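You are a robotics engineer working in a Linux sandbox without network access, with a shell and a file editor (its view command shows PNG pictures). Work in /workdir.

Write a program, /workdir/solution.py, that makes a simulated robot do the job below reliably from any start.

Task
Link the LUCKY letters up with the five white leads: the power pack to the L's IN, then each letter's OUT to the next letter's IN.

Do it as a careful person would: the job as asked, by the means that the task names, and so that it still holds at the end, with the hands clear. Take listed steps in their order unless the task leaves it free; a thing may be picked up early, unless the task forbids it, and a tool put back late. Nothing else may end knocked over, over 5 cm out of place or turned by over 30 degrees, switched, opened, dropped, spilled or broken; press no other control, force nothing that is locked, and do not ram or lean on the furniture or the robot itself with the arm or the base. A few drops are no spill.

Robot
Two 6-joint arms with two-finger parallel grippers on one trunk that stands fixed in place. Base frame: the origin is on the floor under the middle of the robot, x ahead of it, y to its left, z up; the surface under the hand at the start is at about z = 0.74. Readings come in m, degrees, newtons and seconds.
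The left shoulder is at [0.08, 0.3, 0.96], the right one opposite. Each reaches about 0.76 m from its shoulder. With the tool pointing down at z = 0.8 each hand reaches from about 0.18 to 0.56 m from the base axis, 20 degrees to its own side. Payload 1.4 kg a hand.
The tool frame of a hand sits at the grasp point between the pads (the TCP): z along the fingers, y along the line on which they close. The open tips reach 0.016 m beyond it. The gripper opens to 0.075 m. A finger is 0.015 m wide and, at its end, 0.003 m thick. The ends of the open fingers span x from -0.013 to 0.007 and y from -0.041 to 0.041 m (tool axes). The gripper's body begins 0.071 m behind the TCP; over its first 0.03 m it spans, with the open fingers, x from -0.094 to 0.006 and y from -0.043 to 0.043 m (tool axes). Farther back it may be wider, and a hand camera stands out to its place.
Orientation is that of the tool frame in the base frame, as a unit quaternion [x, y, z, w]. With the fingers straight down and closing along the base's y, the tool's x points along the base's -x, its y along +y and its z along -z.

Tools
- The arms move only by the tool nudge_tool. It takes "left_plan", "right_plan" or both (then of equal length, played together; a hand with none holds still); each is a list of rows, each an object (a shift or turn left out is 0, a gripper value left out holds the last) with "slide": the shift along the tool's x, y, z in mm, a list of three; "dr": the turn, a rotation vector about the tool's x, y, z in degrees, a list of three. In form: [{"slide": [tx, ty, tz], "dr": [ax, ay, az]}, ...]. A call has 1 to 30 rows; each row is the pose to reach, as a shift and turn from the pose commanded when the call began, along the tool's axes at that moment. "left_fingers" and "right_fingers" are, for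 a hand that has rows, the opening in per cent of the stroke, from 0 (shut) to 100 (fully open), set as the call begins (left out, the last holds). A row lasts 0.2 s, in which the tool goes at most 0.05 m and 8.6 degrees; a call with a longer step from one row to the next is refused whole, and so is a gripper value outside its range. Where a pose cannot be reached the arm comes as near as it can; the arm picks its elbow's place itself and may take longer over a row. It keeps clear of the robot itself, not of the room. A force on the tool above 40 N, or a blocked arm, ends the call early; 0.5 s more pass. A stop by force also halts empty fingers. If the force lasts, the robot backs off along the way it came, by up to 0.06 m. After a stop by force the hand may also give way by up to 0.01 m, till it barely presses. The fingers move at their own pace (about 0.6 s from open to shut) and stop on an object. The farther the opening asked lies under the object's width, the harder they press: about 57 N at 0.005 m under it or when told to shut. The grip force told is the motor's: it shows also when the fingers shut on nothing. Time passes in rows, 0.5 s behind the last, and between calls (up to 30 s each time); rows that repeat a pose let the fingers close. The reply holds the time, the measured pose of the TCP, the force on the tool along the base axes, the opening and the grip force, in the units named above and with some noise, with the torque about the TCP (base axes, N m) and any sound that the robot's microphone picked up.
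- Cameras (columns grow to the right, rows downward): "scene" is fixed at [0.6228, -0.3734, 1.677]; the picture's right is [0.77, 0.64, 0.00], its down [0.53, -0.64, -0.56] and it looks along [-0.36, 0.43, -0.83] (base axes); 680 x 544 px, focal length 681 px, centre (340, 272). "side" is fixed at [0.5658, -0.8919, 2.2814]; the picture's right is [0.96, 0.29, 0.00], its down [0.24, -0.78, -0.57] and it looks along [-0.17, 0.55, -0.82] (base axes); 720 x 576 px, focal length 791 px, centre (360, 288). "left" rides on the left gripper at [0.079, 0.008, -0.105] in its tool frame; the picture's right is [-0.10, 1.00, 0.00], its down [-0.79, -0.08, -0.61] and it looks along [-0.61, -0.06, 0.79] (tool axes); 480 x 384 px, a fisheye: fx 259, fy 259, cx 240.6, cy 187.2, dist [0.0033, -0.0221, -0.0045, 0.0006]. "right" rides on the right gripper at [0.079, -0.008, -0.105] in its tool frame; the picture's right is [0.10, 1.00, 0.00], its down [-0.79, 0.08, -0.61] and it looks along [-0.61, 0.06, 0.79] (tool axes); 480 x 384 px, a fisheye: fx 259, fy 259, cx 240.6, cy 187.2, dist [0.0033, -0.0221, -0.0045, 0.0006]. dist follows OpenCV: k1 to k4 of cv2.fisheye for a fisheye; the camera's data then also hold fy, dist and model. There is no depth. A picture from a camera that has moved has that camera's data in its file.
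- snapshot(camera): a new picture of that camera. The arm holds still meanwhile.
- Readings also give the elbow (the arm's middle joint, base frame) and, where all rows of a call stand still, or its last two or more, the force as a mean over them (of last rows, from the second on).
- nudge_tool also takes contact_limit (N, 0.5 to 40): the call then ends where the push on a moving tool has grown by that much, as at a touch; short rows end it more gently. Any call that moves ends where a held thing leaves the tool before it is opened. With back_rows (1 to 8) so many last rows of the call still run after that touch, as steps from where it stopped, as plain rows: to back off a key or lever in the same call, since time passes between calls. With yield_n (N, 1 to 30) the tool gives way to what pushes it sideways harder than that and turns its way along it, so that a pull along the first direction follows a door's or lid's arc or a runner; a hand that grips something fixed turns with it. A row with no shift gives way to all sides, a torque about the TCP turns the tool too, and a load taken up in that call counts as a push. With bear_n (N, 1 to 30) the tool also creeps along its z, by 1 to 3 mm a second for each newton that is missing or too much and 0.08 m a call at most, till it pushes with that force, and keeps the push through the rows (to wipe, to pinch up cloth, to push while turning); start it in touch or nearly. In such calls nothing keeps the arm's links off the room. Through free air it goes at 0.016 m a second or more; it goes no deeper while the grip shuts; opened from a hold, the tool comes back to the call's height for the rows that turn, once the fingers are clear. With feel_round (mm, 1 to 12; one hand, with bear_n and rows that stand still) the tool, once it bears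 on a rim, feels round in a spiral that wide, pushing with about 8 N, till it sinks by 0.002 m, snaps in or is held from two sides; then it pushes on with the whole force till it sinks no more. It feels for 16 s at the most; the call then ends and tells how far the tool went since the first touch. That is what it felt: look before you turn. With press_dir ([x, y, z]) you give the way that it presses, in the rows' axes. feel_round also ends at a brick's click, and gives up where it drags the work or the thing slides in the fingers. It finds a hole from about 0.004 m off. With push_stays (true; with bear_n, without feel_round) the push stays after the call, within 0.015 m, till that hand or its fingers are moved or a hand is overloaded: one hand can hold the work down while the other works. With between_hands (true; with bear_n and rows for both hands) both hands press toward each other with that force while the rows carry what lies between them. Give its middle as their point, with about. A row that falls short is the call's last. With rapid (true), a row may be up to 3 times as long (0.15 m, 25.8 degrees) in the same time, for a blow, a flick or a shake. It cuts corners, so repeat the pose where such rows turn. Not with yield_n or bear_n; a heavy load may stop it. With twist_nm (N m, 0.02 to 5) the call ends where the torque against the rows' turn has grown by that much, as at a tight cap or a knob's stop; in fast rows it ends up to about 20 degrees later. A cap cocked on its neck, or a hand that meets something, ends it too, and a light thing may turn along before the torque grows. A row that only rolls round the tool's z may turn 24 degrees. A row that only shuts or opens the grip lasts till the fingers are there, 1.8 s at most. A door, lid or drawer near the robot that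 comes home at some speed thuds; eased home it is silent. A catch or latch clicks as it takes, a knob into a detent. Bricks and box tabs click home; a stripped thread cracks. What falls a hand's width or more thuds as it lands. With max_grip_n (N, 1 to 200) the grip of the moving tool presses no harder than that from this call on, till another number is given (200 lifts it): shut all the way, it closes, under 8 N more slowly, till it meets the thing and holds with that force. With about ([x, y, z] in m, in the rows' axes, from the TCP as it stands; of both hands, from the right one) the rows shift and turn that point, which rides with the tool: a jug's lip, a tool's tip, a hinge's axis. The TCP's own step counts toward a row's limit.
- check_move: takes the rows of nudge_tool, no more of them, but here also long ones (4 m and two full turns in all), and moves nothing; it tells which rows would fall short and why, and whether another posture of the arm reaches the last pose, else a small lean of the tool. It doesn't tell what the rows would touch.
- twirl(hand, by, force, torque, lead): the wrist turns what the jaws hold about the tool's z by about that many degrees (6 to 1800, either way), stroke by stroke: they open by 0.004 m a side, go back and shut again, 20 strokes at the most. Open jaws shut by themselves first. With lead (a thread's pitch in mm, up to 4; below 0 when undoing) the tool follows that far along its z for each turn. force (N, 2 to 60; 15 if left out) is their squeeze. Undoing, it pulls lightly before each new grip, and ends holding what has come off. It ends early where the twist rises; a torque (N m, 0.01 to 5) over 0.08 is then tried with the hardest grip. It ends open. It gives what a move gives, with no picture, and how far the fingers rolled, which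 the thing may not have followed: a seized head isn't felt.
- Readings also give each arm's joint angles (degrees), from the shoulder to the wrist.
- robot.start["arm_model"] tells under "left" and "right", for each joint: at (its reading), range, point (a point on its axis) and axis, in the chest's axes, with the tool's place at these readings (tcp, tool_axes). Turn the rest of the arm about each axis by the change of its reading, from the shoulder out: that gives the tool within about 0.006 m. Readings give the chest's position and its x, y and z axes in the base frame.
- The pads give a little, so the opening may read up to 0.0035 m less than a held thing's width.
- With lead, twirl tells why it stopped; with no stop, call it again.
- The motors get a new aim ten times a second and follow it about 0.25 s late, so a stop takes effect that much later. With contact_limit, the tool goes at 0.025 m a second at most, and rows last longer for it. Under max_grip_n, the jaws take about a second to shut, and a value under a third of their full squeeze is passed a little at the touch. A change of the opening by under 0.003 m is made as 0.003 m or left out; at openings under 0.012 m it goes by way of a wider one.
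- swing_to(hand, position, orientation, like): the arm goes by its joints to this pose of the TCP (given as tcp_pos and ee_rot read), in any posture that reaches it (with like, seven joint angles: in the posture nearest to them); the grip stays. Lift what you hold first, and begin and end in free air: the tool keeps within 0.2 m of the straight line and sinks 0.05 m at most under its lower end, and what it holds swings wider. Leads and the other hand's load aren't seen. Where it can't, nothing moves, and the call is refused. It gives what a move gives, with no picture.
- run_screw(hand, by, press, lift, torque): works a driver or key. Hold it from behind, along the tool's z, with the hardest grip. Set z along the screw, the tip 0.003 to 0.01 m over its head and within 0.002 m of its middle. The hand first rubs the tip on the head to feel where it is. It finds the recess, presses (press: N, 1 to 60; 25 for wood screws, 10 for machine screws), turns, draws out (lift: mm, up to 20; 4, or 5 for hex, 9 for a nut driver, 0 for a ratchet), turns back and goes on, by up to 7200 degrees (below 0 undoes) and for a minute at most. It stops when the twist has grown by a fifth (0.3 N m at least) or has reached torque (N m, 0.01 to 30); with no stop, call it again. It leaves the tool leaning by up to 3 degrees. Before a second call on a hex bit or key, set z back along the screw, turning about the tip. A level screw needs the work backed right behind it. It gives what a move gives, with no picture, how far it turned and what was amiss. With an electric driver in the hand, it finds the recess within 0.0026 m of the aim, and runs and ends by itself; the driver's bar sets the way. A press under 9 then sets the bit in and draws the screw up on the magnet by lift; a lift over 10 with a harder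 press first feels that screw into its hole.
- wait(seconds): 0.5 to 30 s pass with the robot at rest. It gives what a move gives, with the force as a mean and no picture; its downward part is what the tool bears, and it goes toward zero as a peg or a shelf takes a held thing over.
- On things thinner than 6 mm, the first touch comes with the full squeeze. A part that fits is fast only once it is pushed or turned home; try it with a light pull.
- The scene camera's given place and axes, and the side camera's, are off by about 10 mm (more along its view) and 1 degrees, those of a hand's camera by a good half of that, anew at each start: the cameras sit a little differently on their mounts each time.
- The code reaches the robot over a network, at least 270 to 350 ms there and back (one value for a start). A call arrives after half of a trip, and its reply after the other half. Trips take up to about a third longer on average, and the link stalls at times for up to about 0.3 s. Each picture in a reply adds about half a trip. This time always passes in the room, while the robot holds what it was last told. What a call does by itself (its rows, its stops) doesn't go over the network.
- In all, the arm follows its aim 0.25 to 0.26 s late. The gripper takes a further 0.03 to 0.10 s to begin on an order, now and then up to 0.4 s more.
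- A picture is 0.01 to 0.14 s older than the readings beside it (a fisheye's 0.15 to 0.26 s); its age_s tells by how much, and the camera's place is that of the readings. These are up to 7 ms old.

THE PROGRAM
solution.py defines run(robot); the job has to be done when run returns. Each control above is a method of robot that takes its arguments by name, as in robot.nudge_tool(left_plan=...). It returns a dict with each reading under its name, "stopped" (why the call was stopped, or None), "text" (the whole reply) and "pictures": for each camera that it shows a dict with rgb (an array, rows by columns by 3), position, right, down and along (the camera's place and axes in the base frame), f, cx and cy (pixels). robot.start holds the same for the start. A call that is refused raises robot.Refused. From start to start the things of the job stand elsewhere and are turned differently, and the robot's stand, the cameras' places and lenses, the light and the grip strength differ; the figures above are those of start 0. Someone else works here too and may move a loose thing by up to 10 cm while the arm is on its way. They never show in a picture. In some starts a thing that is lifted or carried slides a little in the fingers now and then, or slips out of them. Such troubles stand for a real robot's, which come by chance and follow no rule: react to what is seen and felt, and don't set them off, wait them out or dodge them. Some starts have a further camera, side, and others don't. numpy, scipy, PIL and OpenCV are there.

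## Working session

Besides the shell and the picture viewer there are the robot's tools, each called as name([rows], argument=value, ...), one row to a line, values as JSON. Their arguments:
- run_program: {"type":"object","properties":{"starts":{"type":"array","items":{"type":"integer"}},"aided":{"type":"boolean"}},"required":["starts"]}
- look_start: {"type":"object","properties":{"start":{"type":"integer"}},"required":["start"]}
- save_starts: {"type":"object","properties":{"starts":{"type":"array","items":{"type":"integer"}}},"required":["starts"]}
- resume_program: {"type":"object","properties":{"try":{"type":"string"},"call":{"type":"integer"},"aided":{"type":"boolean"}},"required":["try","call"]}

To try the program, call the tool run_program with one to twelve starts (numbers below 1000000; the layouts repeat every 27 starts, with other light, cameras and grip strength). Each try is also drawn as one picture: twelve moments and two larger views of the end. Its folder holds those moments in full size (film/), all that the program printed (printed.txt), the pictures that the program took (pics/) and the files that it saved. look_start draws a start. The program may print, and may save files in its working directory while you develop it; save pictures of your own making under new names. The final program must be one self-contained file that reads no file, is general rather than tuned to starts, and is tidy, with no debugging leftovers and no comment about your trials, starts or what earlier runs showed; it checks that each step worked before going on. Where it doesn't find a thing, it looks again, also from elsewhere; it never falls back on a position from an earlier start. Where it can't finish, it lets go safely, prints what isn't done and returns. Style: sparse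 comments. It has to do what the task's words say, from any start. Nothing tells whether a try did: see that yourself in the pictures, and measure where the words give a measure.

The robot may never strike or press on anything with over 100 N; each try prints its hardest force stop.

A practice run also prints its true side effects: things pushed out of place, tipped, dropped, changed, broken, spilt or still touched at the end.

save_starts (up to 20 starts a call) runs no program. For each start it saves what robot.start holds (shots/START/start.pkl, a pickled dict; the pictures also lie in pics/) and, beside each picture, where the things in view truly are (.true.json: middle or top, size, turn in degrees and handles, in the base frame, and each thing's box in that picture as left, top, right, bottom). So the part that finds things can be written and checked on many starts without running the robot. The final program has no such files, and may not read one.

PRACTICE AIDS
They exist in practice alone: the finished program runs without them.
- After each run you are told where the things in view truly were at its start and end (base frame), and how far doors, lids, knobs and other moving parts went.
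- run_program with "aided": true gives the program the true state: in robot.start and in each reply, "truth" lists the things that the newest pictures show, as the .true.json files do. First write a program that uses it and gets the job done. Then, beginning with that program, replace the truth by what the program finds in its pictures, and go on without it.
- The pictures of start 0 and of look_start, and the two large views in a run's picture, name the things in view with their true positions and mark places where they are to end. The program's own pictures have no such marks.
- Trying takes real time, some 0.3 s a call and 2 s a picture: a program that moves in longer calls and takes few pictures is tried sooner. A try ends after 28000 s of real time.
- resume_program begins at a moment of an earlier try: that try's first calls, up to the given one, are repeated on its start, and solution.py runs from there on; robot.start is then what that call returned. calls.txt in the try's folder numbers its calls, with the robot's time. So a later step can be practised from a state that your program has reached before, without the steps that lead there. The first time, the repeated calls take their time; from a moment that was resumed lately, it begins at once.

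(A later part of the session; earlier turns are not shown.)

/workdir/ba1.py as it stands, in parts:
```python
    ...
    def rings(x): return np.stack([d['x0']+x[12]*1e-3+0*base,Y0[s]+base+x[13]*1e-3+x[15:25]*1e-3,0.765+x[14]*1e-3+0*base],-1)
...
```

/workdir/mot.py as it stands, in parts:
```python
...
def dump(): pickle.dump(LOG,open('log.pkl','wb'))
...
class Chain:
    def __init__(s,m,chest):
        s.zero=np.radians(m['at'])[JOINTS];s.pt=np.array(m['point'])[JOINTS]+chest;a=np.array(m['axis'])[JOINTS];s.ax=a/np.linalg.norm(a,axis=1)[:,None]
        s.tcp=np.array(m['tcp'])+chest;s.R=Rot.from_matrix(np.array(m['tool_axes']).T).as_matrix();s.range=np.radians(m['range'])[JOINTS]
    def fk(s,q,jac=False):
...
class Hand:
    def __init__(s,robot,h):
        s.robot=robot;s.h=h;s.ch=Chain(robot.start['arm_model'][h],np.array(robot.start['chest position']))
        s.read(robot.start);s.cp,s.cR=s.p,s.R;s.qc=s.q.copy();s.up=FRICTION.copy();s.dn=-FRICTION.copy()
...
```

View /workdir/v/a.png

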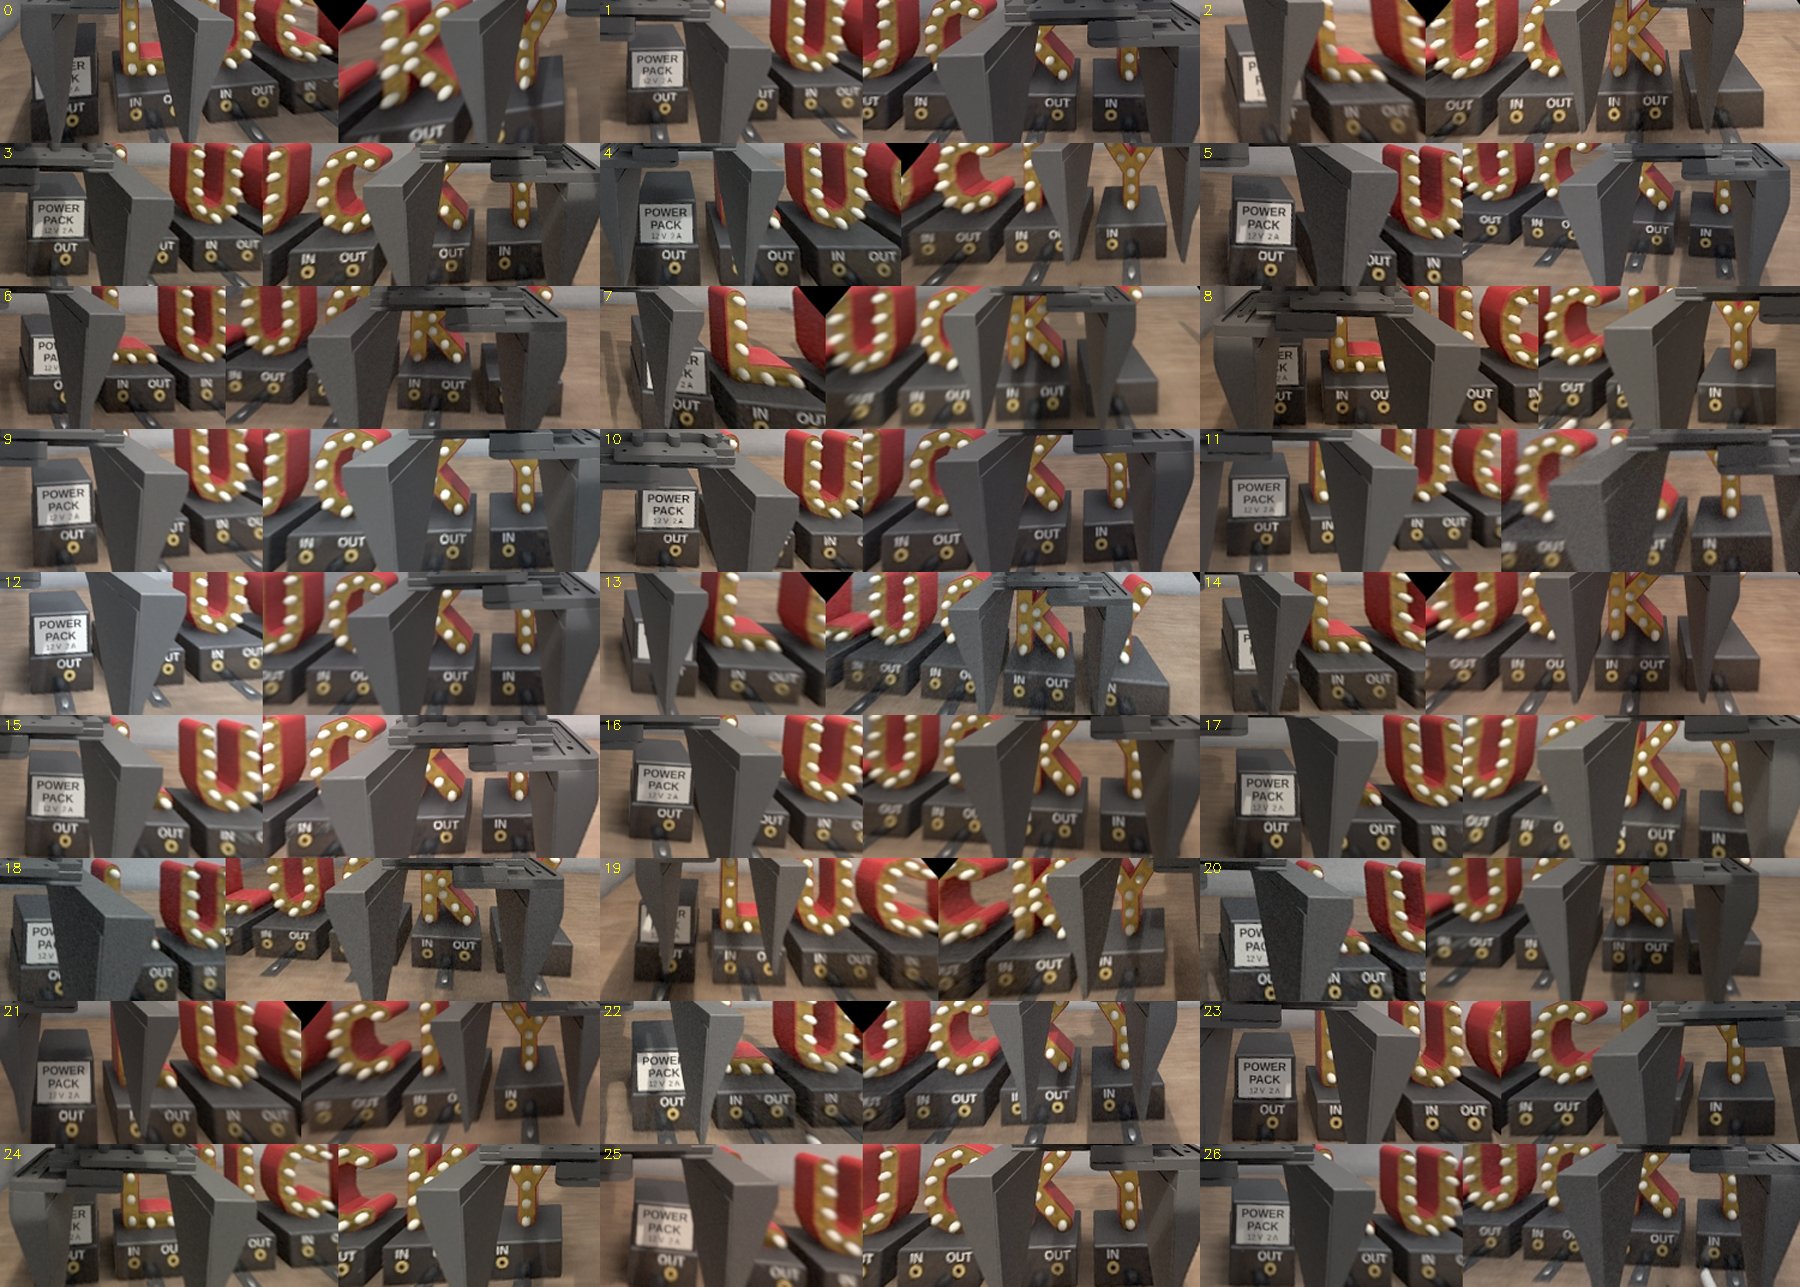

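```bash
cd /workdir; cat > core.py <<'E'
import cv2
import numpy as np
from scipy import ndimage as ndi
from scipy.spatial.transform import Rotation

TABLE = 0.74
SOCKET_Z = TABLE + 0.022
SOCKET_RUN = np.cumsum([0, 83, 54, 71, 54, 71, 54, 71, 54, 71]) / 1000
PLUG_R, BODY, PIN, BOOT = 0.006, 0.0265, 0.0095, 0.010
JOINTS = [0, 1, 3, 4, 5, 6]
UP = np.array([0.0, 0.0, 1.0])


def rot(v):
    a = np.sqrt(v[0] * v[0] + v[1] * v[1] + v[2] * v[2])
    if a < 1e-12:
        return np.eye(3)
    x, y, z = v[0] / a, v[1] / a, v[2] / a
    k = np.array([[0, -z, y], [z, 0, -x], [-y, x, 0]])
    return np.eye(3) + np.sin(a) * k + (1 - np.cos(a)) * k @ k


def rotvec(R):
    return Rotation.from_matrix(R).as_rotvec()


def unit(v):
    return v / np.maximum(np.linalg.norm(v, axis=-1, keepdims=True), 1e-12)


def heading(yaw, pitch=0.0):
    return np.array([np.cos(yaw) * np.cos(pitch), np.sin(yaw) * np.cos(pitch), np.sin(pitch)])


def attitude(yaw, tilt):
    """Tool axes with the fingers leaning from straight down toward the heading by tilt."""
    return rot([0, 0, yaw]) @ rot([0, -tilt, 0]) @ np.diag([-1.0, 1, -1])


class Chain:
    def __init__(self, model, chest):
        self.zero = np.radians(model["at"])[JOINTS]
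        self.range = np.radians(model["range"])[JOINTS]
        self.points = np.array(model["point"])[JOINTS] + chest
        self.axes = unit(np.array(model["axis"])[JOINTS])
        self.tcp = np.array(model["tcp"]) + chest
        self.R = Rotation.from_matrix(np.array(model["tool_axes"]).T).as_matrix()

    def pose(self, q):
        """TCP, tool axes, and each joint's point and axis."""
        R, t, points, axes = np.eye(3), np.zeros(3), [], []
        for point, axis, angle in zip(self.points, self.axes, q - self.zero):
            points.append(R @ point + t)
            axes.append(R @ axis)
            r = rot(axis * angle)
            t, R = t + R @ (point - r @ point), R @ r
        return R @ self.tcp + t, R @ self.R, np.array(points), np.array(axes)

    def jacobian(self, q, at=None):
        p, _, points, axes = self.pose(q)
        return np.vstack([np.cross(axes, (p if at is None else at) - points).T, axes.T])

    def solve(self, p, R, q, rounds=30):
        for _ in range(rounds):
            p0, R0, points, axes = self.pose(q)
            e = np.r_[p - p0, rotvec(R @ R0.T)]
            if np.abs(e).max() < 2e-6:
                break
            J = np.vstack([np.cross(axes, p0 - points).T, axes.T])
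            d = np.linalg.solve(J.T @ J + 1e-6 * np.eye(6), J.T @ e)
            q = q + d / max(1, np.abs(d).max() / 0.3)
        return q


class View:
    """One picture of a hand's camera; pos and R hold the best guess of where it was taken."""

    def __init__(self, pic, side, chain, q, gap):
        self.lens, self.rgb, self.side, self.chain, self.gap = pic, pic["rgb"], side, chain, gap
        self.pos = np.array(pic["position"], float)
        self.R = Rotation.from_matrix(np.array([pic["right"], pic["down"], pic["along"]]).T).as_matrix()
        self.read = self.pos, self.R
        self.q, self.rings, self.slack = q, {}, np.zeros(6)

    def warp(self, theta):
        k, t = self.lens["dist"], np.minimum(theta, 1.35) ** 2
        return 1 + t * (k[0] + t * (k[1] + t * (k[2] + t * k[3])))

    def pixel(self, c):
        r = np.hypot(c[..., 0], c[..., 1])
        theta = np.arctan2(r, c[..., 2])
        s, lens = theta * self.warp(theta) / np.maximum(r, 1e-12), self.lens
        return np.stack([lens["f"] * s * c[..., 0] + lens["cx"], lens["fy"] * s * c[..., 1] + lens["cy"]], -1) - 0.5

    def project(self, P):
        return self.pixel((P - self.pos) @ self.R)

    def sight(self, uv):
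        lens, uv = self.lens, np.asarray(uv, float) + 0.5
        x, y = (uv[..., 0] - lens["cx"]) / lens["f"], (uv[..., 1] - lens["cy"]) / lens["fy"]
        theta = r = np.hypot(x, y)
        for _ in range(8):
            theta = r / self.warp(theta)
        s = np.sin(theta) / np.maximum(r, 1e-12)
        return np.stack([x * s, y * s, np.cos(theta)], -1)

    def hit(self, uv, point, normal):
        d = self.sight(uv) @ self.R.T
        return self.pos + d * (((point - self.pos) @ normal) / (d @ normal))[..., None]

    def inside(self, uv, margin=2):
        h, w = self.rgb.shape[:2]
        u, v = uv[..., 0], uv[..., 1]
        round_ = np.hypot(u - self.lens["cx"], v - self.lens["cy"]) < 0.98 * self.lens["f"] - margin
        return (u > margin) & (u < w - 1 - margin) & (v > margin) & (v < h - 1 - margin) & round_

    def sample(self, image, P):
        uv = self.project(P).astype(np.float32)
        return cv2.remap(image, uv[..., 0], uv[..., 1], cv2.INTER_CUBIC)

    def gold(self):
        a = self.rgb.astype(np.float32)
        return (a[..., 0] + a[..., 1]) / 2 - 0.8 * a[..., 2]


def ring_pattern(res, blur):
    half = int(0.0105 / res)
    r = np.hypot(*np.mgrid[-half:half + 1, -half:half + 1])
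    ring = np.clip(0.0072 / res - r + 0.5, 0, 1) * np.clip(r - 0.003 / res + 0.5, 0, 1)
    return cv2.GaussianBlur(ring.astype(np.float32), (0, 0), blur / res), half


def peak_offset(a, b, c):
    return (a - c) / (2 * (a - 2 * b + c) - 1e-9)


def rings_on_plane(view, centre, along, width, height, res=0.0005, least=0.78):
    """Pixels and scores of the gold rings on an upright patch of plane."""
    blur = 0.7 * np.linalg.norm(centre - view.pos) / view.lens["f"] if width < 0.1 else 0.0009
    pattern, half = ring_pattern(res, max(blur, res))
    nz, ny = int(height / res) + half, int(width / res) + half
    i, j = np.mgrid[-nz:nz + 1, -ny:ny + 1] * res
    patch = view.sample(view.gold(), centre + i[..., None] * UP + j[..., None] * along)
    patch += np.float32(0.7) * (np.indices(patch.shape).sum(0) % 2 * 2 - 1).astype(np.float32)
    m = cv2.matchTemplate(patch, pattern, cv2.TM_CCOEFF_NORMED)
    peaks = (m == ndi.maximum_filter(m, half)) & (m > least)
    found = []
    for a, b in np.argwhere(peaks[1:-1, 1:-1]) + 1:
        dz = a + peak_offset(*m[a - 1:a + 2, b]) + half - nz
        dy = b + peak_offset(*m[a, b - 1:b + 2]) + half - ny
        uv = view.project(centre + res * (dz * UP + dy * along))
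        if view.inside(uv, 8):
            found.append((uv, float(m[a, b])))
    return found


class Survey:
    """Joint offsets, camera mounts and the row of sockets, fitted to all rings seen so far."""

    SLACK = np.radians([0.15, 0.15, 0.15, 0.2, 0.2, 0.2])
    ARM_SPREAD = np.r_[np.radians([0.5, 0.7, 0.6, 2.5, 1.5, 3.0, 0.5, 0.5, 0.5]), 0.006, 0.006, 0.009]

    def __init__(self):
        self.x = np.zeros(27)
        self.prior = np.zeros(27)
        self.spread = np.r_[self.ARM_SPREAD, self.ARM_SPREAD, 1.0, 1.0, 0.1]
        self.views = []

    def block(self, side):
        return slice(0, 12) if side == "left" else slice(12, 24)

    @property
    def yaw(self):
        return self.x[26]

    @property
    def inward(self):
        return heading(self.yaw)

    @property
    def along(self):
        return heading(self.yaw - np.pi / 2)

    def sockets(self):
        return np.r_[self.x[24:26], SOCKET_Z] + np.outer(SOCKET_RUN, self.along)

    def place(self, view):
        x = self.x[self.block(view.side)]
        p0, R0 = view.chain.pose(view.q)[:2]
        view.tcp, view.axes, view.points, view.joint_axes = view.chain.pose(view.q + x[:6] + view.slack)
        turn = view.axes @ R0.T
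        pos, R = view.read
        view.R = turn @ R @ rot(x[6:9])
        view.pos = view.tcp + turn @ (pos + R @ x[9:12] - p0)

    def terms(self, view, rings):
        """Pixel errors of the rings with their derivatives by the arm's values and by the row's."""
        self.place(view)
        P = self.sockets()[list(rings)]
        c = (P - view.pos) @ view.R
        D = np.stack([(view.pixel(c + e * 1e-5) - view.pixel(c - e * 1e-5)) / 2e-5 for e in np.eye(3)], -1)
        world = D @ view.R.T
        joints = -np.einsum("nij,nkj->nik", world, np.cross(view.joint_axes, P[:, None] - view.points))
        turn = -np.einsum("nij,nkj->nik", D, np.cross(np.eye(3), c[:, None]))
        swing = np.einsum("nij,nj->ni", world, np.cross(UP, P - self.sockets()[0]))
        G = np.zeros((2 * len(P), 27))
        G[:, self.block(view.side)] = np.concatenate([joints, turn, -D], -1).reshape(-1, 12)
        G[:, 24:] = np.concatenate([world[..., :2], swing[..., None]], -1).reshape(-1, 3)
        return (np.array(list(rings.values())) - view.pixel(c)).ravel(), G, joints.reshape(-1, 6)

    def settle(self, view, noise=0.3, loose=1.0):
        """Fit the play of the joints in one picture; returns its terms, weighted."""
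        r, G, J = self.terms(view, view.rings)
        r, S = r + J @ view.slack, np.diag((loose * self.SLACK) ** 2)
        var = np.full(len(r), noise ** 2)
        for _ in range(3):
            W = np.linalg.inv(J @ S @ J.T + np.diag(var))
            view.slack = S @ J.T @ W @ r
            view.miss = np.linalg.norm((r - J @ view.slack).reshape(-1, 2), axis=1)
            var = np.repeat(noise ** 2 * (1 + (view.miss / (3 * noise)) ** 2) ** 2, 2)
        self.place(view)
        return r, G, W

    def fit(self, rounds=3, noise=0.3):
        for _ in range(rounds):
            H = np.diag(self.spread ** -2.0)
            g = H @ (self.prior - self.x)
            for view in self.views:
                if view.rings:
                    r, G, W = self.settle(view, noise)
                    H, g = H + G.T @ W @ G, g + G.T @ W @ r
            self.x = self.x + np.linalg.solve(H, g)
        self.cov = np.linalg.inv(H)
        for view in self.views:
            self.settle(view, noise) if view.rings else self.place(view)

    def measure(self, view, reach=0.008, least=0.85):
        self.place(view)
        view.rings = {}
        for k, P in enumerate(self.sockets()):
            ray = P - view.pos
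            if view.inside(view.project(P), 8) and unit(ray) @ self.inward > 0.42 and np.linalg.norm(ray) < 0.48:
                found = rings_on_plane(view, P, self.along, reach, reach, 0.0004, least)
                if found:
                    view.rings[k] = max(found, key=lambda f: f[1])[0]

    def find_row(self):
        """Vote for the row's place with loose rings, then keep the guess that explains most of them."""
        best = None
        for x in np.arange(0.40, 0.68, 0.04):
            found = [rings_on_plane(v, np.array([x, v.pos[1], SOCKET_Z]), np.array([0, -1.0, 0]), 0.36, 0.06, 0.0008)
                     for v in self.views]
            score = sum(s - 0.75 for f in found for _, s in f)
            if best is None or score > best[0]:
                best = score, [np.array([uv for uv, _ in f]).reshape(-1, 2) for f in found]
        seen = best[1]
        spots = np.vstack([v.hit(uv, UP * SOCKET_Z, UP) for v, uv in zip(self.views, seen)])
        if len(spots) < 12:
            return False
        x = np.median(spots[:, 0])
        ys = np.vstack([v.hit(uv, np.array([x, 0, 0]), heading(0)) for v, uv in zip(self.views, seen)])[:, 1]
        starts = np.arange(-0.1, 0.7, 0.004)
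        apart = np.abs(starts[:, None, None] - SOCKET_RUN[None, :, None] - ys).min(1)
        votes = np.exp(-0.5 * (apart / 0.012) ** 2).sum(1)
        tops = np.nonzero(votes == ndi.maximum_filter1d(votes, 7))[0]
        trials = []
        for y in starts[tops[np.argsort(-votes[tops])[:5]]]:
            self.x = np.r_[self.prior[:24], x, y, 0]
            self.prior[24:26] = x, y
            for view in self.views:
                view.slack = np.zeros(6)
                self.place(view)
            for gate, noise in ((25, 4), (12, 2), (6, 1), (3, 0.5)):
                for view, uv in zip(self.views, seen):
                    d = np.linalg.norm(view.project(self.sockets())[:, None] - uv, axis=2)
                    view.rings = {k: uv[d[k].argmin()] for k in range(10)
                                  if d.size and d[k].min() < gate and d[:, d[k].argmin()].argmin() == k}
                self.fit(2, noise)
            good = [k for v in self.views if v.rings for k, m in zip(v.rings, v.miss) if m < 1.0]
            trials.append((len(good), len(set(good)), self.x))
        count, kinds, self.x = max(trials, key=lambda t: t[0])
        self.trials = [t[:2] for t in trials], len(spots)
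        for _ in range(2):
            for view in self.views:
                view.slack = np.zeros(6)
                self.measure(view)
            self.fit()
        return len({k for v in self.views for k in v.rings}) == 10 and count > 0.6 * len(spots)
E
cat > load.py <<'E'
import pickle,core
from core import *
np.set_printoptions(suppress=True,linewidth=200,precision=2)
def load006(s):
    L=pickle.load(open(f'runs/006_start{s}/log.pkl','rb'));st=L[0]['r']
    ch={h:Chain(st['arm_model'][h],np.array(st['chest position'])) for h in('left','right')};V=[]
    for k,e in enumerate(L):
        if e['tag']=='snap':
            h=e['cam'];r=L[k-1]['r'];q=ch[h].solve(np.array(r[h+'_tcp_pos']),Rotation.from_quat(r[h+'_ee_rot']).as_matrix(),np.radians(r[h+'_joint angles'])[JOINTS])
            v=View(e['r']['pictures'][h],h,ch[h],q,r[h+'_finger_gap']);v.truth=e['r']['truth'];v.qc=ch[h].solve(L[k-1]['p'],L[k-1]['R'],q);V.append(v)
    return V
E
cat > t2.py <<'E'
from load import *
import time
for s in(0,1,2,3,7,9):
    V=load006(s);S=Survey();S.views=V[:5]+V[21:26];t=time.time();ok=S.find_row();print(s,ok,S.trials,S.x[24:]*1000,'%.1fs'%(time.time()-t))
    for v in V:
        if v not in S.views: S.measure(v,0.012);S.views.append(v);S.fit(1)
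    for v in V: S.measure(v)
    S.fit();m=np.concatenate([v.miss for v in V if v.rings]);sl=np.degrees([v.slack for v in V if len(v.rings)>2])
    print('   n',len(m),'miss',np.percentile(m,[50,90,99]),'slack',sl.std(0),'row',S.x[24:]*1000,np.sqrt(np.diag(S.cov))[24:]*1000)
    for h in('left','right'):
        x=S.x[S.block(h)];print('   ',np.degrees(x[:9]),x[9:]*1000,'sd',np.degrees(np.sqrt(np.diag(S.cov))[S.block(h)][:9]),np.sqrt(np.diag(S.cov))[S.block(h)][9:]*1000)
    pickle.dump((S,V),open(f'cal{s}.pkl','wb'))
E
python3 t2.py
```

```text
0 True ([(41, 10), (29, 7), (12, 6), (15, 7), (29, 7)], 55) [456.87 356.44   3.94] 1.7s
   n 244 miss [0.1  0.23 0.52] slack [0.1  0.07 0.04 0.05 0.07 0.06] row [460.78 361.32   6.82] [1.42 1.56 2.95]
    [ 0.33  0.64  0.41  1.73  1.71 -1.97 -0.12 -0.04 -0.04] [4.08 2.1  3.6 ] sd [0.18 0.18 0.2  0.18 0.24 0.5  0.21 0.35 0.41] [1.3  0.94 1.02]
    [ 0.13  0.67  0.5   0.7  -0.56  5.89 -0.3  -0.19  0.  ] [ 3.25  6.68 10.19] sd [0.18 0.19 0.22 0.2  0.25 0.5  0.23 0.35 0.41] [1.34 1.03 1.01]
1 True ([(56, 10), (40, 7), (18, 7), (30, 6), (23, 6)], 56) [511.34 254.89  -2.28] 1.8s
   n 237 miss [0.08 0.18 0.29] slack [0.1  0.07 0.04 0.05 0.06 0.06] row [510.27 256.47   1.18] [1.34 1.74 3.14]
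    [ 0.32  0.88 -0.02  2.74  0.52 -0.96  0.17 -0.29 -0.12] [-3.6   1.2  -5.46] sd [0.18 0.19 0.22 0.2  0.24 0.5  0.22 0.35 0.41] [1.38 1.17 1.18]
    [ 0.54  0.66  0.27  1.74  0.77  0.94  0.51  0.02 -0.03] [ 4.01  5.49 -0.43] sd [0.19 0.19 0.22 0.19 0.23 0.5  0.21 0.34 0.41] [1.29 1.02 1.13]
2 True ([(64, 10), (41, 7), (23, 9), (27, 5), (49, 7)], 64) [475.47 204.26   2.36] 1.5s
   n 252 miss [0.1  0.22 0.41] slack [0.1  0.06 0.04 0.05 0.07 0.05] row [481.25 201.07 -11.56] [1.18 1.61 2.99]
    [ 0.79  0.52  0.18 -3.04  0.43 -0.26 -0.17  0.42  0.29] [ 2.5   0.26 10.56] sd [0.18 0.2  0.24 0.22 0.26 0.5  0.23 0.36 0.41] [1.38 1.06 1.06]
    [-0.32  0.74  0.05 -0.77  0.8   1.8   0.62  0.16  0.15] [ 2.33 -0.65  3.27] sd [0.18 0.18 0.2  0.18 0.24 0.5  0.2  0.34 0.41] [1.3  0.93 1.01]
3 True ([(58, 10), (40, 8), (39, 7), (16, 6), (24, 4)], 58) [520.18 253.92  -1.33] 1.5s
   n 255 miss [0.09 0.21 0.43] slack [0.09 0.06 0.03 0.04 0.06 0.05] row [516.46 264.03  14.78] [1.35 1.77 3.14]
    [-1.1   0.94 -0.25  1.77 -0.94 -2.42 -0.09 -0.15 -0.05] [ 0.99  3.72 -7.64] sd [0.18 0.19 0.23 0.2  0.24 0.5  0.22 0.35 0.41] [1.37 1.17 1.16]
    [ 1.3   0.44  0.32 -1.4   0.8   3.76  0.09 -0.21 -0.12] [  4.54   0.83 -10.99] sd [0.18 0.19 0.22 0.19 0.23 0.5  0.21 0.34 0.41] [1.36 1.07 1.13]
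7 True ([(40, 10), (32, 9), (38, 10), (32, 8), (30, 7)], 59) [471.97 215.19 -17.14] 1.6s
   n 160 miss [0.13 0.26 3.5 ] slack [0.08 0.1  0.07 0.07 0.07 0.07] row [470.51 205.22 -14.06] [1.56 1.8  3.59]
    [ 1.09  0.49  0.77 -2.58  0.01  5.78  0.44  0.33  0.83] [-40.03   2.61 -14.27] sd [0.21 0.24 0.3  0.28 0.31 0.51 0.32 0.37 0.42] [1.74 1.5  1.35]
    [-0.58  1.08  0.09  1.61 -0.08  1.81 -0.25 -0.12 -0.07] [ 1.94  4.35 -8.8 ] sd [0.21 0.2  0.24 0.2  0.25 0.5  0.21 0.35 0.41] [1.39 1.16 1.05]
9 True ([(65, 10), (46, 7), (44, 7), (23, 6), (25, 4)], 65) [523.27 256.17   1.63] 1.6s
   n 256 miss [0.08 0.2  0.45] slack [0.09 0.05 0.04 0.04 0.06 0.05] row [525.07 258.91   1.01] [1.32 1.78 3.11]
    [ 0.53  0.41  0.17 -0.89  1.76 -1.49  0.11  0.05  0.02] [ 2.85  0.93 -1.84] sd [0.18 0.2  0.23 0.2  0.24 0.5  0.22 0.35 0.41] [1.37 1.16 1.16]
    [ 0.21  0.52  0.24 -1.51  0.01  2.06  0.1  -0.26 -0.2 ] [3.94 1.31 4.07] sd [0.19 0.19 0.22 0.19 0.24 0.5  0.21 0.35 0.41] [1.3  1.02 1.14]
```

```bash
cd /workdir && ls -la && cat core.py
```

```text
total 138820
drwxr-xr-x  8 agent agent     4096 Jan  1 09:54 .
drwxr-xr-x 22 root  root      4096 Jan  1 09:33 ..
drwxr-xr-x  2 agent agent     4096 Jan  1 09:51 __pycache__
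-rw-r--r--  1 agent agent     2000 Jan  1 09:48 ba1.py
-rw-r--r--  1 agent agent 23424347 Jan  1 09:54 cal0.pkl
-rw-r--r--  1 agent agent 23423385 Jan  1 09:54 cal1.pkl
-rw-r--r--  1 agent agent 23424084 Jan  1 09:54 cal2.pkl
-rw-r--r--  1 agent agent 23424393 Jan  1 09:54 cal3.pkl
-rw-r--r--  1 agent agent 23418930 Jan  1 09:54 cal7.pkl
-rw-r--r--  1 agent agent 23424449 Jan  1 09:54 cal9.pkl
-rw-r--r--  1 agent agent     2496 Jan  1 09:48 cam.py
-rw-r--r--  1 agent agent    12450 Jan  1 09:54 core.py
-rw-r--r--  1 agent agent     2101 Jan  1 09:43 dev.py
-rw-r--r--  1 agent agent      871 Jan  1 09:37 geo.py
-rw-r--r--  1 agent agent     1478 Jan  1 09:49 id1.py
-rw-r--r--  1 agent agent     1405 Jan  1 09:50 id2.py
-rw-r--r--  1 agent agent      854 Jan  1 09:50 id3.py
-rw-r--r--  1 agent agent     1726 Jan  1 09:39 kin.py
-rw-r--r--  1 agent agent      673 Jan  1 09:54 load.py
-rw-r--r--  1 agent agent      844 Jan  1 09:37 mont.py
-rw-r--r--  1 agent agent     3922 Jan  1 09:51 mot.py
drwxr-xr-x  2 agent agent     4096 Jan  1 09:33 pics
-rw-r--r--  1 agent agent  1494113 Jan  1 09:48 ringobs.pkl
drwxr-xr-x 12 agent agent     4096 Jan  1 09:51 runs
drwxr-xr-x 29 agent agent     4096 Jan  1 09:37 shots
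-rw-r--r--  1 agent agent      932 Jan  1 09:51 solution.py
drwxr-xr-x  3 agent agent     4096 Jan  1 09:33 start0
-rw-r--r--  1 agent agent      765 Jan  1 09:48 t1.py
-rw-r--r--  1 agent agent      809 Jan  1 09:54 t2.py
-rw-r--r--  1 agent agent      753 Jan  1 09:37 tab.py
drwxr-xr-x  2 agent agent     4096 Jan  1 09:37 v
import cv2
import numpy as np
from scipy import ndimage as ndi
from scipy.spatial.transform import Rotation

TABLE = 0.74
SOCKET_Z = TABLE + 0.022
SOCKET_RUN = np.cumsum([0, 83, 54, 71, 54, 71, 54, 71, 54, 71]) / 1000
PLUG_R, BODY, PIN, BOOT = 0.006, 0.0265, 0.0095, 0.010
JOINTS = [0, 1, 3, 4, 5, 6]
UP = np.array([0.0, 0.0, 1.0])


def rot(v):
    a = np.sqrt(v[0] * v[0] + v[1] * v[1] + v[2] * v[2])
    if a < 1e-12:
        return np.eye(3)
    x, y, z = v[0] / a, v[1] / a, v[2] / a
    k = np.array([[0, -z, y], [z, 0, -x], [-y, x, 0]])
    return np.eye(3) + np.sin(a) * k + (1 - np.cos(a)) * k @ k


def rotvec(R):
    return Rotation.from_matrix(R).as_rotvec()


def unit(v):
    return v / np.maximum(np.linalg.norm(v, axis=-1, keepdims=True), 1e-12)


def heading(yaw, pitch=0.0):
    return np.array([np.cos(yaw) * np.cos(pitch), np.sin(yaw) * np.cos(pitch), np.sin(pitch)])


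def attitude(yaw, tilt):
    """Tool axes with the fingers leaning from straight down toward the heading by tilt."""
    return rot([0, 0, yaw]) @ rot([0, -tilt, 0]) @ np.diag([-1.0, 1, -1])


class Chain:
    def __init__(self, model, chest):
        self.zero = np.radians(model["at"])[JOINTS]
        self.range = np.radians(model["range"])[JOINTS]
        self.points = np.array(model["point"])[JOINTS] + chest
        self.axes = unit(np.array(model["axis"])[JOINTS])
        self.tcp = np.array(model["tcp"]) + chest
        self.R = Rotation.from_matrix(np.array(model["tool_axes"]).T).as_matrix()

    def pose(self, q):
        """TCP, tool axes, and each joint's point and axis."""
        R, t, points, axes = np.eye(3), np.zeros(3), [], []
        for point, axis, angle in zip(self.points, self.axes, q - self.zero):
            points.append(R @ point + t)
            axes.append(R @ axis)
            r = rot(axis * angle)
            t, R = t + R @ (point - r @ point), R @ r
        return R @ self.tcp + t, R @ self.R, np.array(points), np.array(axes)

    def jacobian(self, q, at=None):
        p, _, points, axes = self.pose(q)
        return np.vstack([np.cross(axes, (p if at is None else at) - points).T, axes.T])

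    def solve(self, p, R, q, rounds=30):
        for _ in range(rounds):
            p0, R0, points, axes = self.pose(q)
            e = np.r_[p - p0, rotvec(R @ R0.T)]
            if np.abs(e).max() < 2e-6:
                break
            J = np.vstack([np.cross(axes, p0 - points).T, axes.T])
            d = np.linalg.solve(J.T @ J + 1e-6 * np.eye(6), J.T @ e)
            q = q + d / max(1, np.abs(d).max() / 0.3)
        return q


class View:
    """One picture of a hand's camera; pos and R hold the best guess of where it was taken."""

    def __init__(self, pic, side, chain, q, gap):
        self.lens, self.rgb, self.side, self.chain, self.gap = pic, pic["rgb"], side, chain, gap
        self.pos = np.array(pic["position"], float)
        self.R = Rotation.from_matrix(np.array([pic["right"], pic["down"], pic["along"]]).T).as_matrix()
        self.read = self.pos, self.R
        self.q, self.rings, self.slack = q, {}, np.zeros(6)

    def warp(self, theta):
        k, t = self.lens["dist"], np.minimum(theta, 1.35) ** 2
        return 1 + t * (k[0] + t * (k[1] + t * (k[2] + t * k[3])))

    def pixel(self, c):
        r = np.hypot(c[..., 0], c[..., 1])
        theta = np.arctan2(r, c[..., 2])
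        s, lens = theta * self.warp(theta) / np.maximum(r, 1e-12), self.lens
        return np.stack([lens["f"] * s * c[..., 0] + lens["cx"], lens["fy"] * s * c[..., 1] + lens["cy"]], -1) - 0.5

    def project(self, P):
        return self.pixel((P - self.pos) @ self.R)

    def sight(self, uv):
        lens, uv = self.lens, np.asarray(uv, float) + 0.5
        x, y = (uv[..., 0] - lens["cx"]) / lens["f"], (uv[..., 1] - lens["cy"]) / lens["fy"]
        theta = r = np.hypot(x, y)
        for _ in range(8):
            theta = r / self.warp(theta)
        s = np.sin(theta) / np.maximum(r, 1e-12)
        return np.stack([x * s, y * s, np.cos(theta)], -1)

    def hit(self, uv, point, normal):
        d = self.sight(uv) @ self.R.T
        return self.pos + d * (((point - self.pos) @ normal) / (d @ normal))[..., None]

    def inside(self, uv, margin=2):
        h, w = self.rgb.shape[:2]
        u, v = uv[..., 0], uv[..., 1]
        round_ = np.hypot(u - self.lens["cx"], v - self.lens["cy"]) < 0.98 * self.lens["f"] - margin
        return (u > margin) & (u < w - 1 - margin) & (v > margin) & (v < h - 1 - margin) & round_

    def sample(self, image, P):
        uv = self.project(P).astype(np.float32)
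        return cv2.remap(image, uv[..., 0], uv[..., 1], cv2.INTER_CUBIC)

    def gold(self):
        a = self.rgb.astype(np.float32)
        return (a[..., 0] + a[..., 1]) / 2 - 0.8 * a[..., 2]


def ring_pattern(res, blur):
    half = int(0.0105 / res)
    r = np.hypot(*np.mgrid[-half:half + 1, -half:half + 1])
    ring = np.clip(0.0072 / res - r + 0.5, 0, 1) * np.clip(r - 0.003 / res + 0.5, 0, 1)
    return cv2.GaussianBlur(ring.astype(np.float32), (0, 0), blur / res), half


def peak_offset(a, b, c):
    return (a - c) / (2 * (a - 2 * b + c) - 1e-9)


def rings_on_plane(view, centre, along, width, height, res=0.0005, least=0.78):
    """Pixels and scores of the gold rings on an upright patch of plane."""
    blur = 0.7 * np.linalg.norm(centre - view.pos) / view.lens["f"] if width < 0.1 else 0.0009
    pattern, half = ring_pattern(res, max(blur, res))
    nz, ny = int(height / res) + half, int(width / res) + half
    i, j = np.mgrid[-nz:nz + 1, -ny:ny + 1] * res
    patch = view.sample(view.gold(), centre + i[..., None] * UP + j[..., None] * along)
    patch += np.float32(0.7) * (np.indices(patch.shape).sum(0) % 2 * 2 - 1).astype(np.float32)
    m = cv2.matchTemplate(patch, pattern, cv2.TM_CCOEFF_NORMED)
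    peaks = (m == ndi.maximum_filter(m, half)) & (m > least)
    found = []
    for a, b in np.argwhere(peaks[1:-1, 1:-1]) + 1:
        dz = a + peak_offset(*m[a - 1:a + 2, b]) + half - nz
        dy = b + peak_offset(*m[a, b - 1:b + 2]) + half - ny
        uv = view.project(centre + res * (dz * UP + dy * along))
        if view.inside(uv, 8):
            found.append((uv, float(m[a, b])))
    return found


class Survey:
    """Joint offsets, camera mounts and the row of sockets, fitted to all rings seen so far."""

    SLACK = np.radians([0.15, 0.15, 0.15, 0.2, 0.2, 0.2])
    ARM_SPREAD = np.r_[np.radians([0.5, 0.7, 0.6, 2.5, 1.5, 3.0, 0.5, 0.5, 0.5]), 0.006, 0.006, 0.009]

    def __init__(self):
        self.x = np.zeros(27)
        self.prior = np.zeros(27)
        self.spread = np.r_[self.ARM_SPREAD, self.ARM_SPREAD, 1.0, 1.0, 0.1]
        self.views = []

    def block(self, side):
        return slice(0, 12) if side == "left" else slice(12, 24)

    @property
    def yaw(self):
        return self.x[26]

    @property
    def inward(self):
        return heading(self.yaw)

    @property
    def along(self):
        return heading(self.yaw - np.pi / 2)

    def sockets(self):
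        return np.r_[self.x[24:26], SOCKET_Z] + np.outer(SOCKET_RUN, self.along)

    def place(self, view):
        x = self.x[self.block(view.side)]
        p0, R0 = view.chain.pose(view.q)[:2]
        view.tcp, view.axes, view.points, view.joint_axes = view.chain.pose(view.q + x[:6] + view.slack)
        turn = view.axes @ R0.T
        pos, R = view.read
        view.R = turn @ R @ rot(x[6:9])
        view.pos = view.tcp + turn @ (pos + R @ x[9:12] - p0)

    def terms(self, view, rings):
        """Pixel errors of the rings with their derivatives by the arm's values and by the row's."""
        self.place(view)
        P = self.sockets()[list(rings)]
        c = (P - view.pos) @ view.R
        D = np.stack([(view.pixel(c + e * 1e-5) - view.pixel(c - e * 1e-5)) / 2e-5 for e in np.eye(3)], -1)
        world = D @ view.R.T
        joints = -np.einsum("nij,nkj->nik", world, np.cross(view.joint_axes, P[:, None] - view.points))
        turn = -np.einsum("nij,nkj->nik", D, np.cross(np.eye(3), c[:, None]))
        swing = np.einsum("nij,nj->ni", world, np.cross(UP, P - self.sockets()[0]))
        G = np.zeros((2 * len(P), 27))
        G[:, self.block(view.side)] = np.concatenate([joints, turn, -D], -1).reshape(-1, 12)
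        G[:, 24:] = np.concatenate([world[..., :2], swing[..., None]], -1).reshape(-1, 3)
        return (np.array(list(rings.values())) - view.pixel(c)).ravel(), G, joints.reshape(-1, 6)

    def settle(self, view, noise=0.3, loose=1.0):
        """Fit the play of the joints in one picture; returns its terms, weighted."""
        r, G, J = self.terms(view, view.rings)
        r, S = r + J @ view.slack, np.diag((loose * self.SLACK) ** 2)
        var = np.full(len(r), noise ** 2)
        for _ in range(3):
            W = np.linalg.inv(J @ S @ J.T + np.diag(var))
            view.slack = S @ J.T @ W @ r
            view.miss = np.linalg.norm((r - J @ view.slack).reshape(-1, 2), axis=1)
            var = np.repeat(noise ** 2 * (1 + (view.miss / (3 * noise)) ** 2) ** 2, 2)
        self.place(view)
        return r, G, W

    def fit(self, rounds=3, noise=0.3):
        for _ in range(rounds):
            H = np.diag(self.spread ** -2.0)
            g = H @ (self.prior - self.x)
            for view in self.views:
                if view.rings:
                    r, G, W = self.settle(view, noise)
                    H, g = H + G.T @ W @ G, g + G.T @ W @ r
            self.x = self.x + np.linalg.solve(H, g)
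        self.cov = np.linalg.inv(H)
        for view in self.views:
            self.settle(view, noise) if view.rings else self.place(view)

    def measure(self, view, reach=0.008, least=0.85):
        self.place(view)
        view.rings = {}
        for k, P in enumerate(self.sockets()):
            ray = P - view.pos
            if view.inside(view.project(P), 8) and unit(ray) @ self.inward > 0.42 and np.linalg.norm(ray) < 0.48:
                found = rings_on_plane(view, P, self.along, reach, reach, 0.0004, least)
                if found:
                    view.rings[k] = max(found, key=lambda f: f[1])[0]

    def find_row(self):
        """Vote for the row's place with loose rings, then keep the guess that explains most of them."""
        best = None
        for x in np.arange(0.40, 0.68, 0.04):
            found = [rings_on_plane(v, np.array([x, v.pos[1], SOCKET_Z]), np.array([0, -1.0, 0]), 0.36, 0.06, 0.0008)
                     for v in self.views]
            score = sum(s - 0.75 for f in found for _, s in f)
            if best is None or score > best[0]:
                best = score, [np.array([uv for uv, _ in f]).reshape(-1, 2) for f in found]
        seen = best[1]
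        spots = np.vstack([v.hit(uv, UP * SOCKET_Z, UP) for v, uv in zip(self.views, seen)])
        if len(spots) < 12:
            return False
        x = np.median(spots[:, 0])
        ys = np.vstack([v.hit(uv, np.array([x, 0, 0]), heading(0)) for v, uv in zip(self.views, seen)])[:, 1]
        starts = np.arange(-0.1, 0.7, 0.004)
        apart = np.abs(starts[:, None, None] - SOCKET_RUN[None, :, None] - ys).min(1)
        votes = np.exp(-0.5 * (apart / 0.012) ** 2).sum(1)
        tops = np.nonzero(votes == ndi.maximum_filter1d(votes, 7))[0]
        trials = []
        for y in starts[tops[np.argsort(-votes[tops])[:5]]]:
            self.x = np.r_[self.prior[:24], x, y, 0]
            self.prior[24:26] = x, y
            for view in self.views:
                view.slack = np.zeros(6)
                self.place(view)
            for gate, noise in ((25, 4), (12, 2), (6, 1), (3, 0.5)):
                for view, uv in zip(self.views, seen):
                    d = np.linalg.norm(view.project(self.sockets())[:, None] - uv, axis=2)
                    view.rings = {k: uv[d[k].argmin()] for k in range(10)
                                  if d.size and d[k].min() < gate and d[:, d[k].argmin()].argmin() == k}
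                self.fit(2, noise)
            good = [k for v in self.views if v.rings for k, m in zip(v.rings, v.miss) if m < 1.0]
            trials.append((len(good), len(set(good)), self.x))
        count, kinds, self.x = max(trials, key=lambda t: t[0])
        self.trials = [t[:2] for t in trials], len(spots)
        for _ in range(2):
            for view in self.views:
                view.slack = np.zeros(6)
                self.measure(view)
            self.fit()
        return len({k for v in self.views for k in v.rings}) == 10 and count > 0.6 * len(spots)
```

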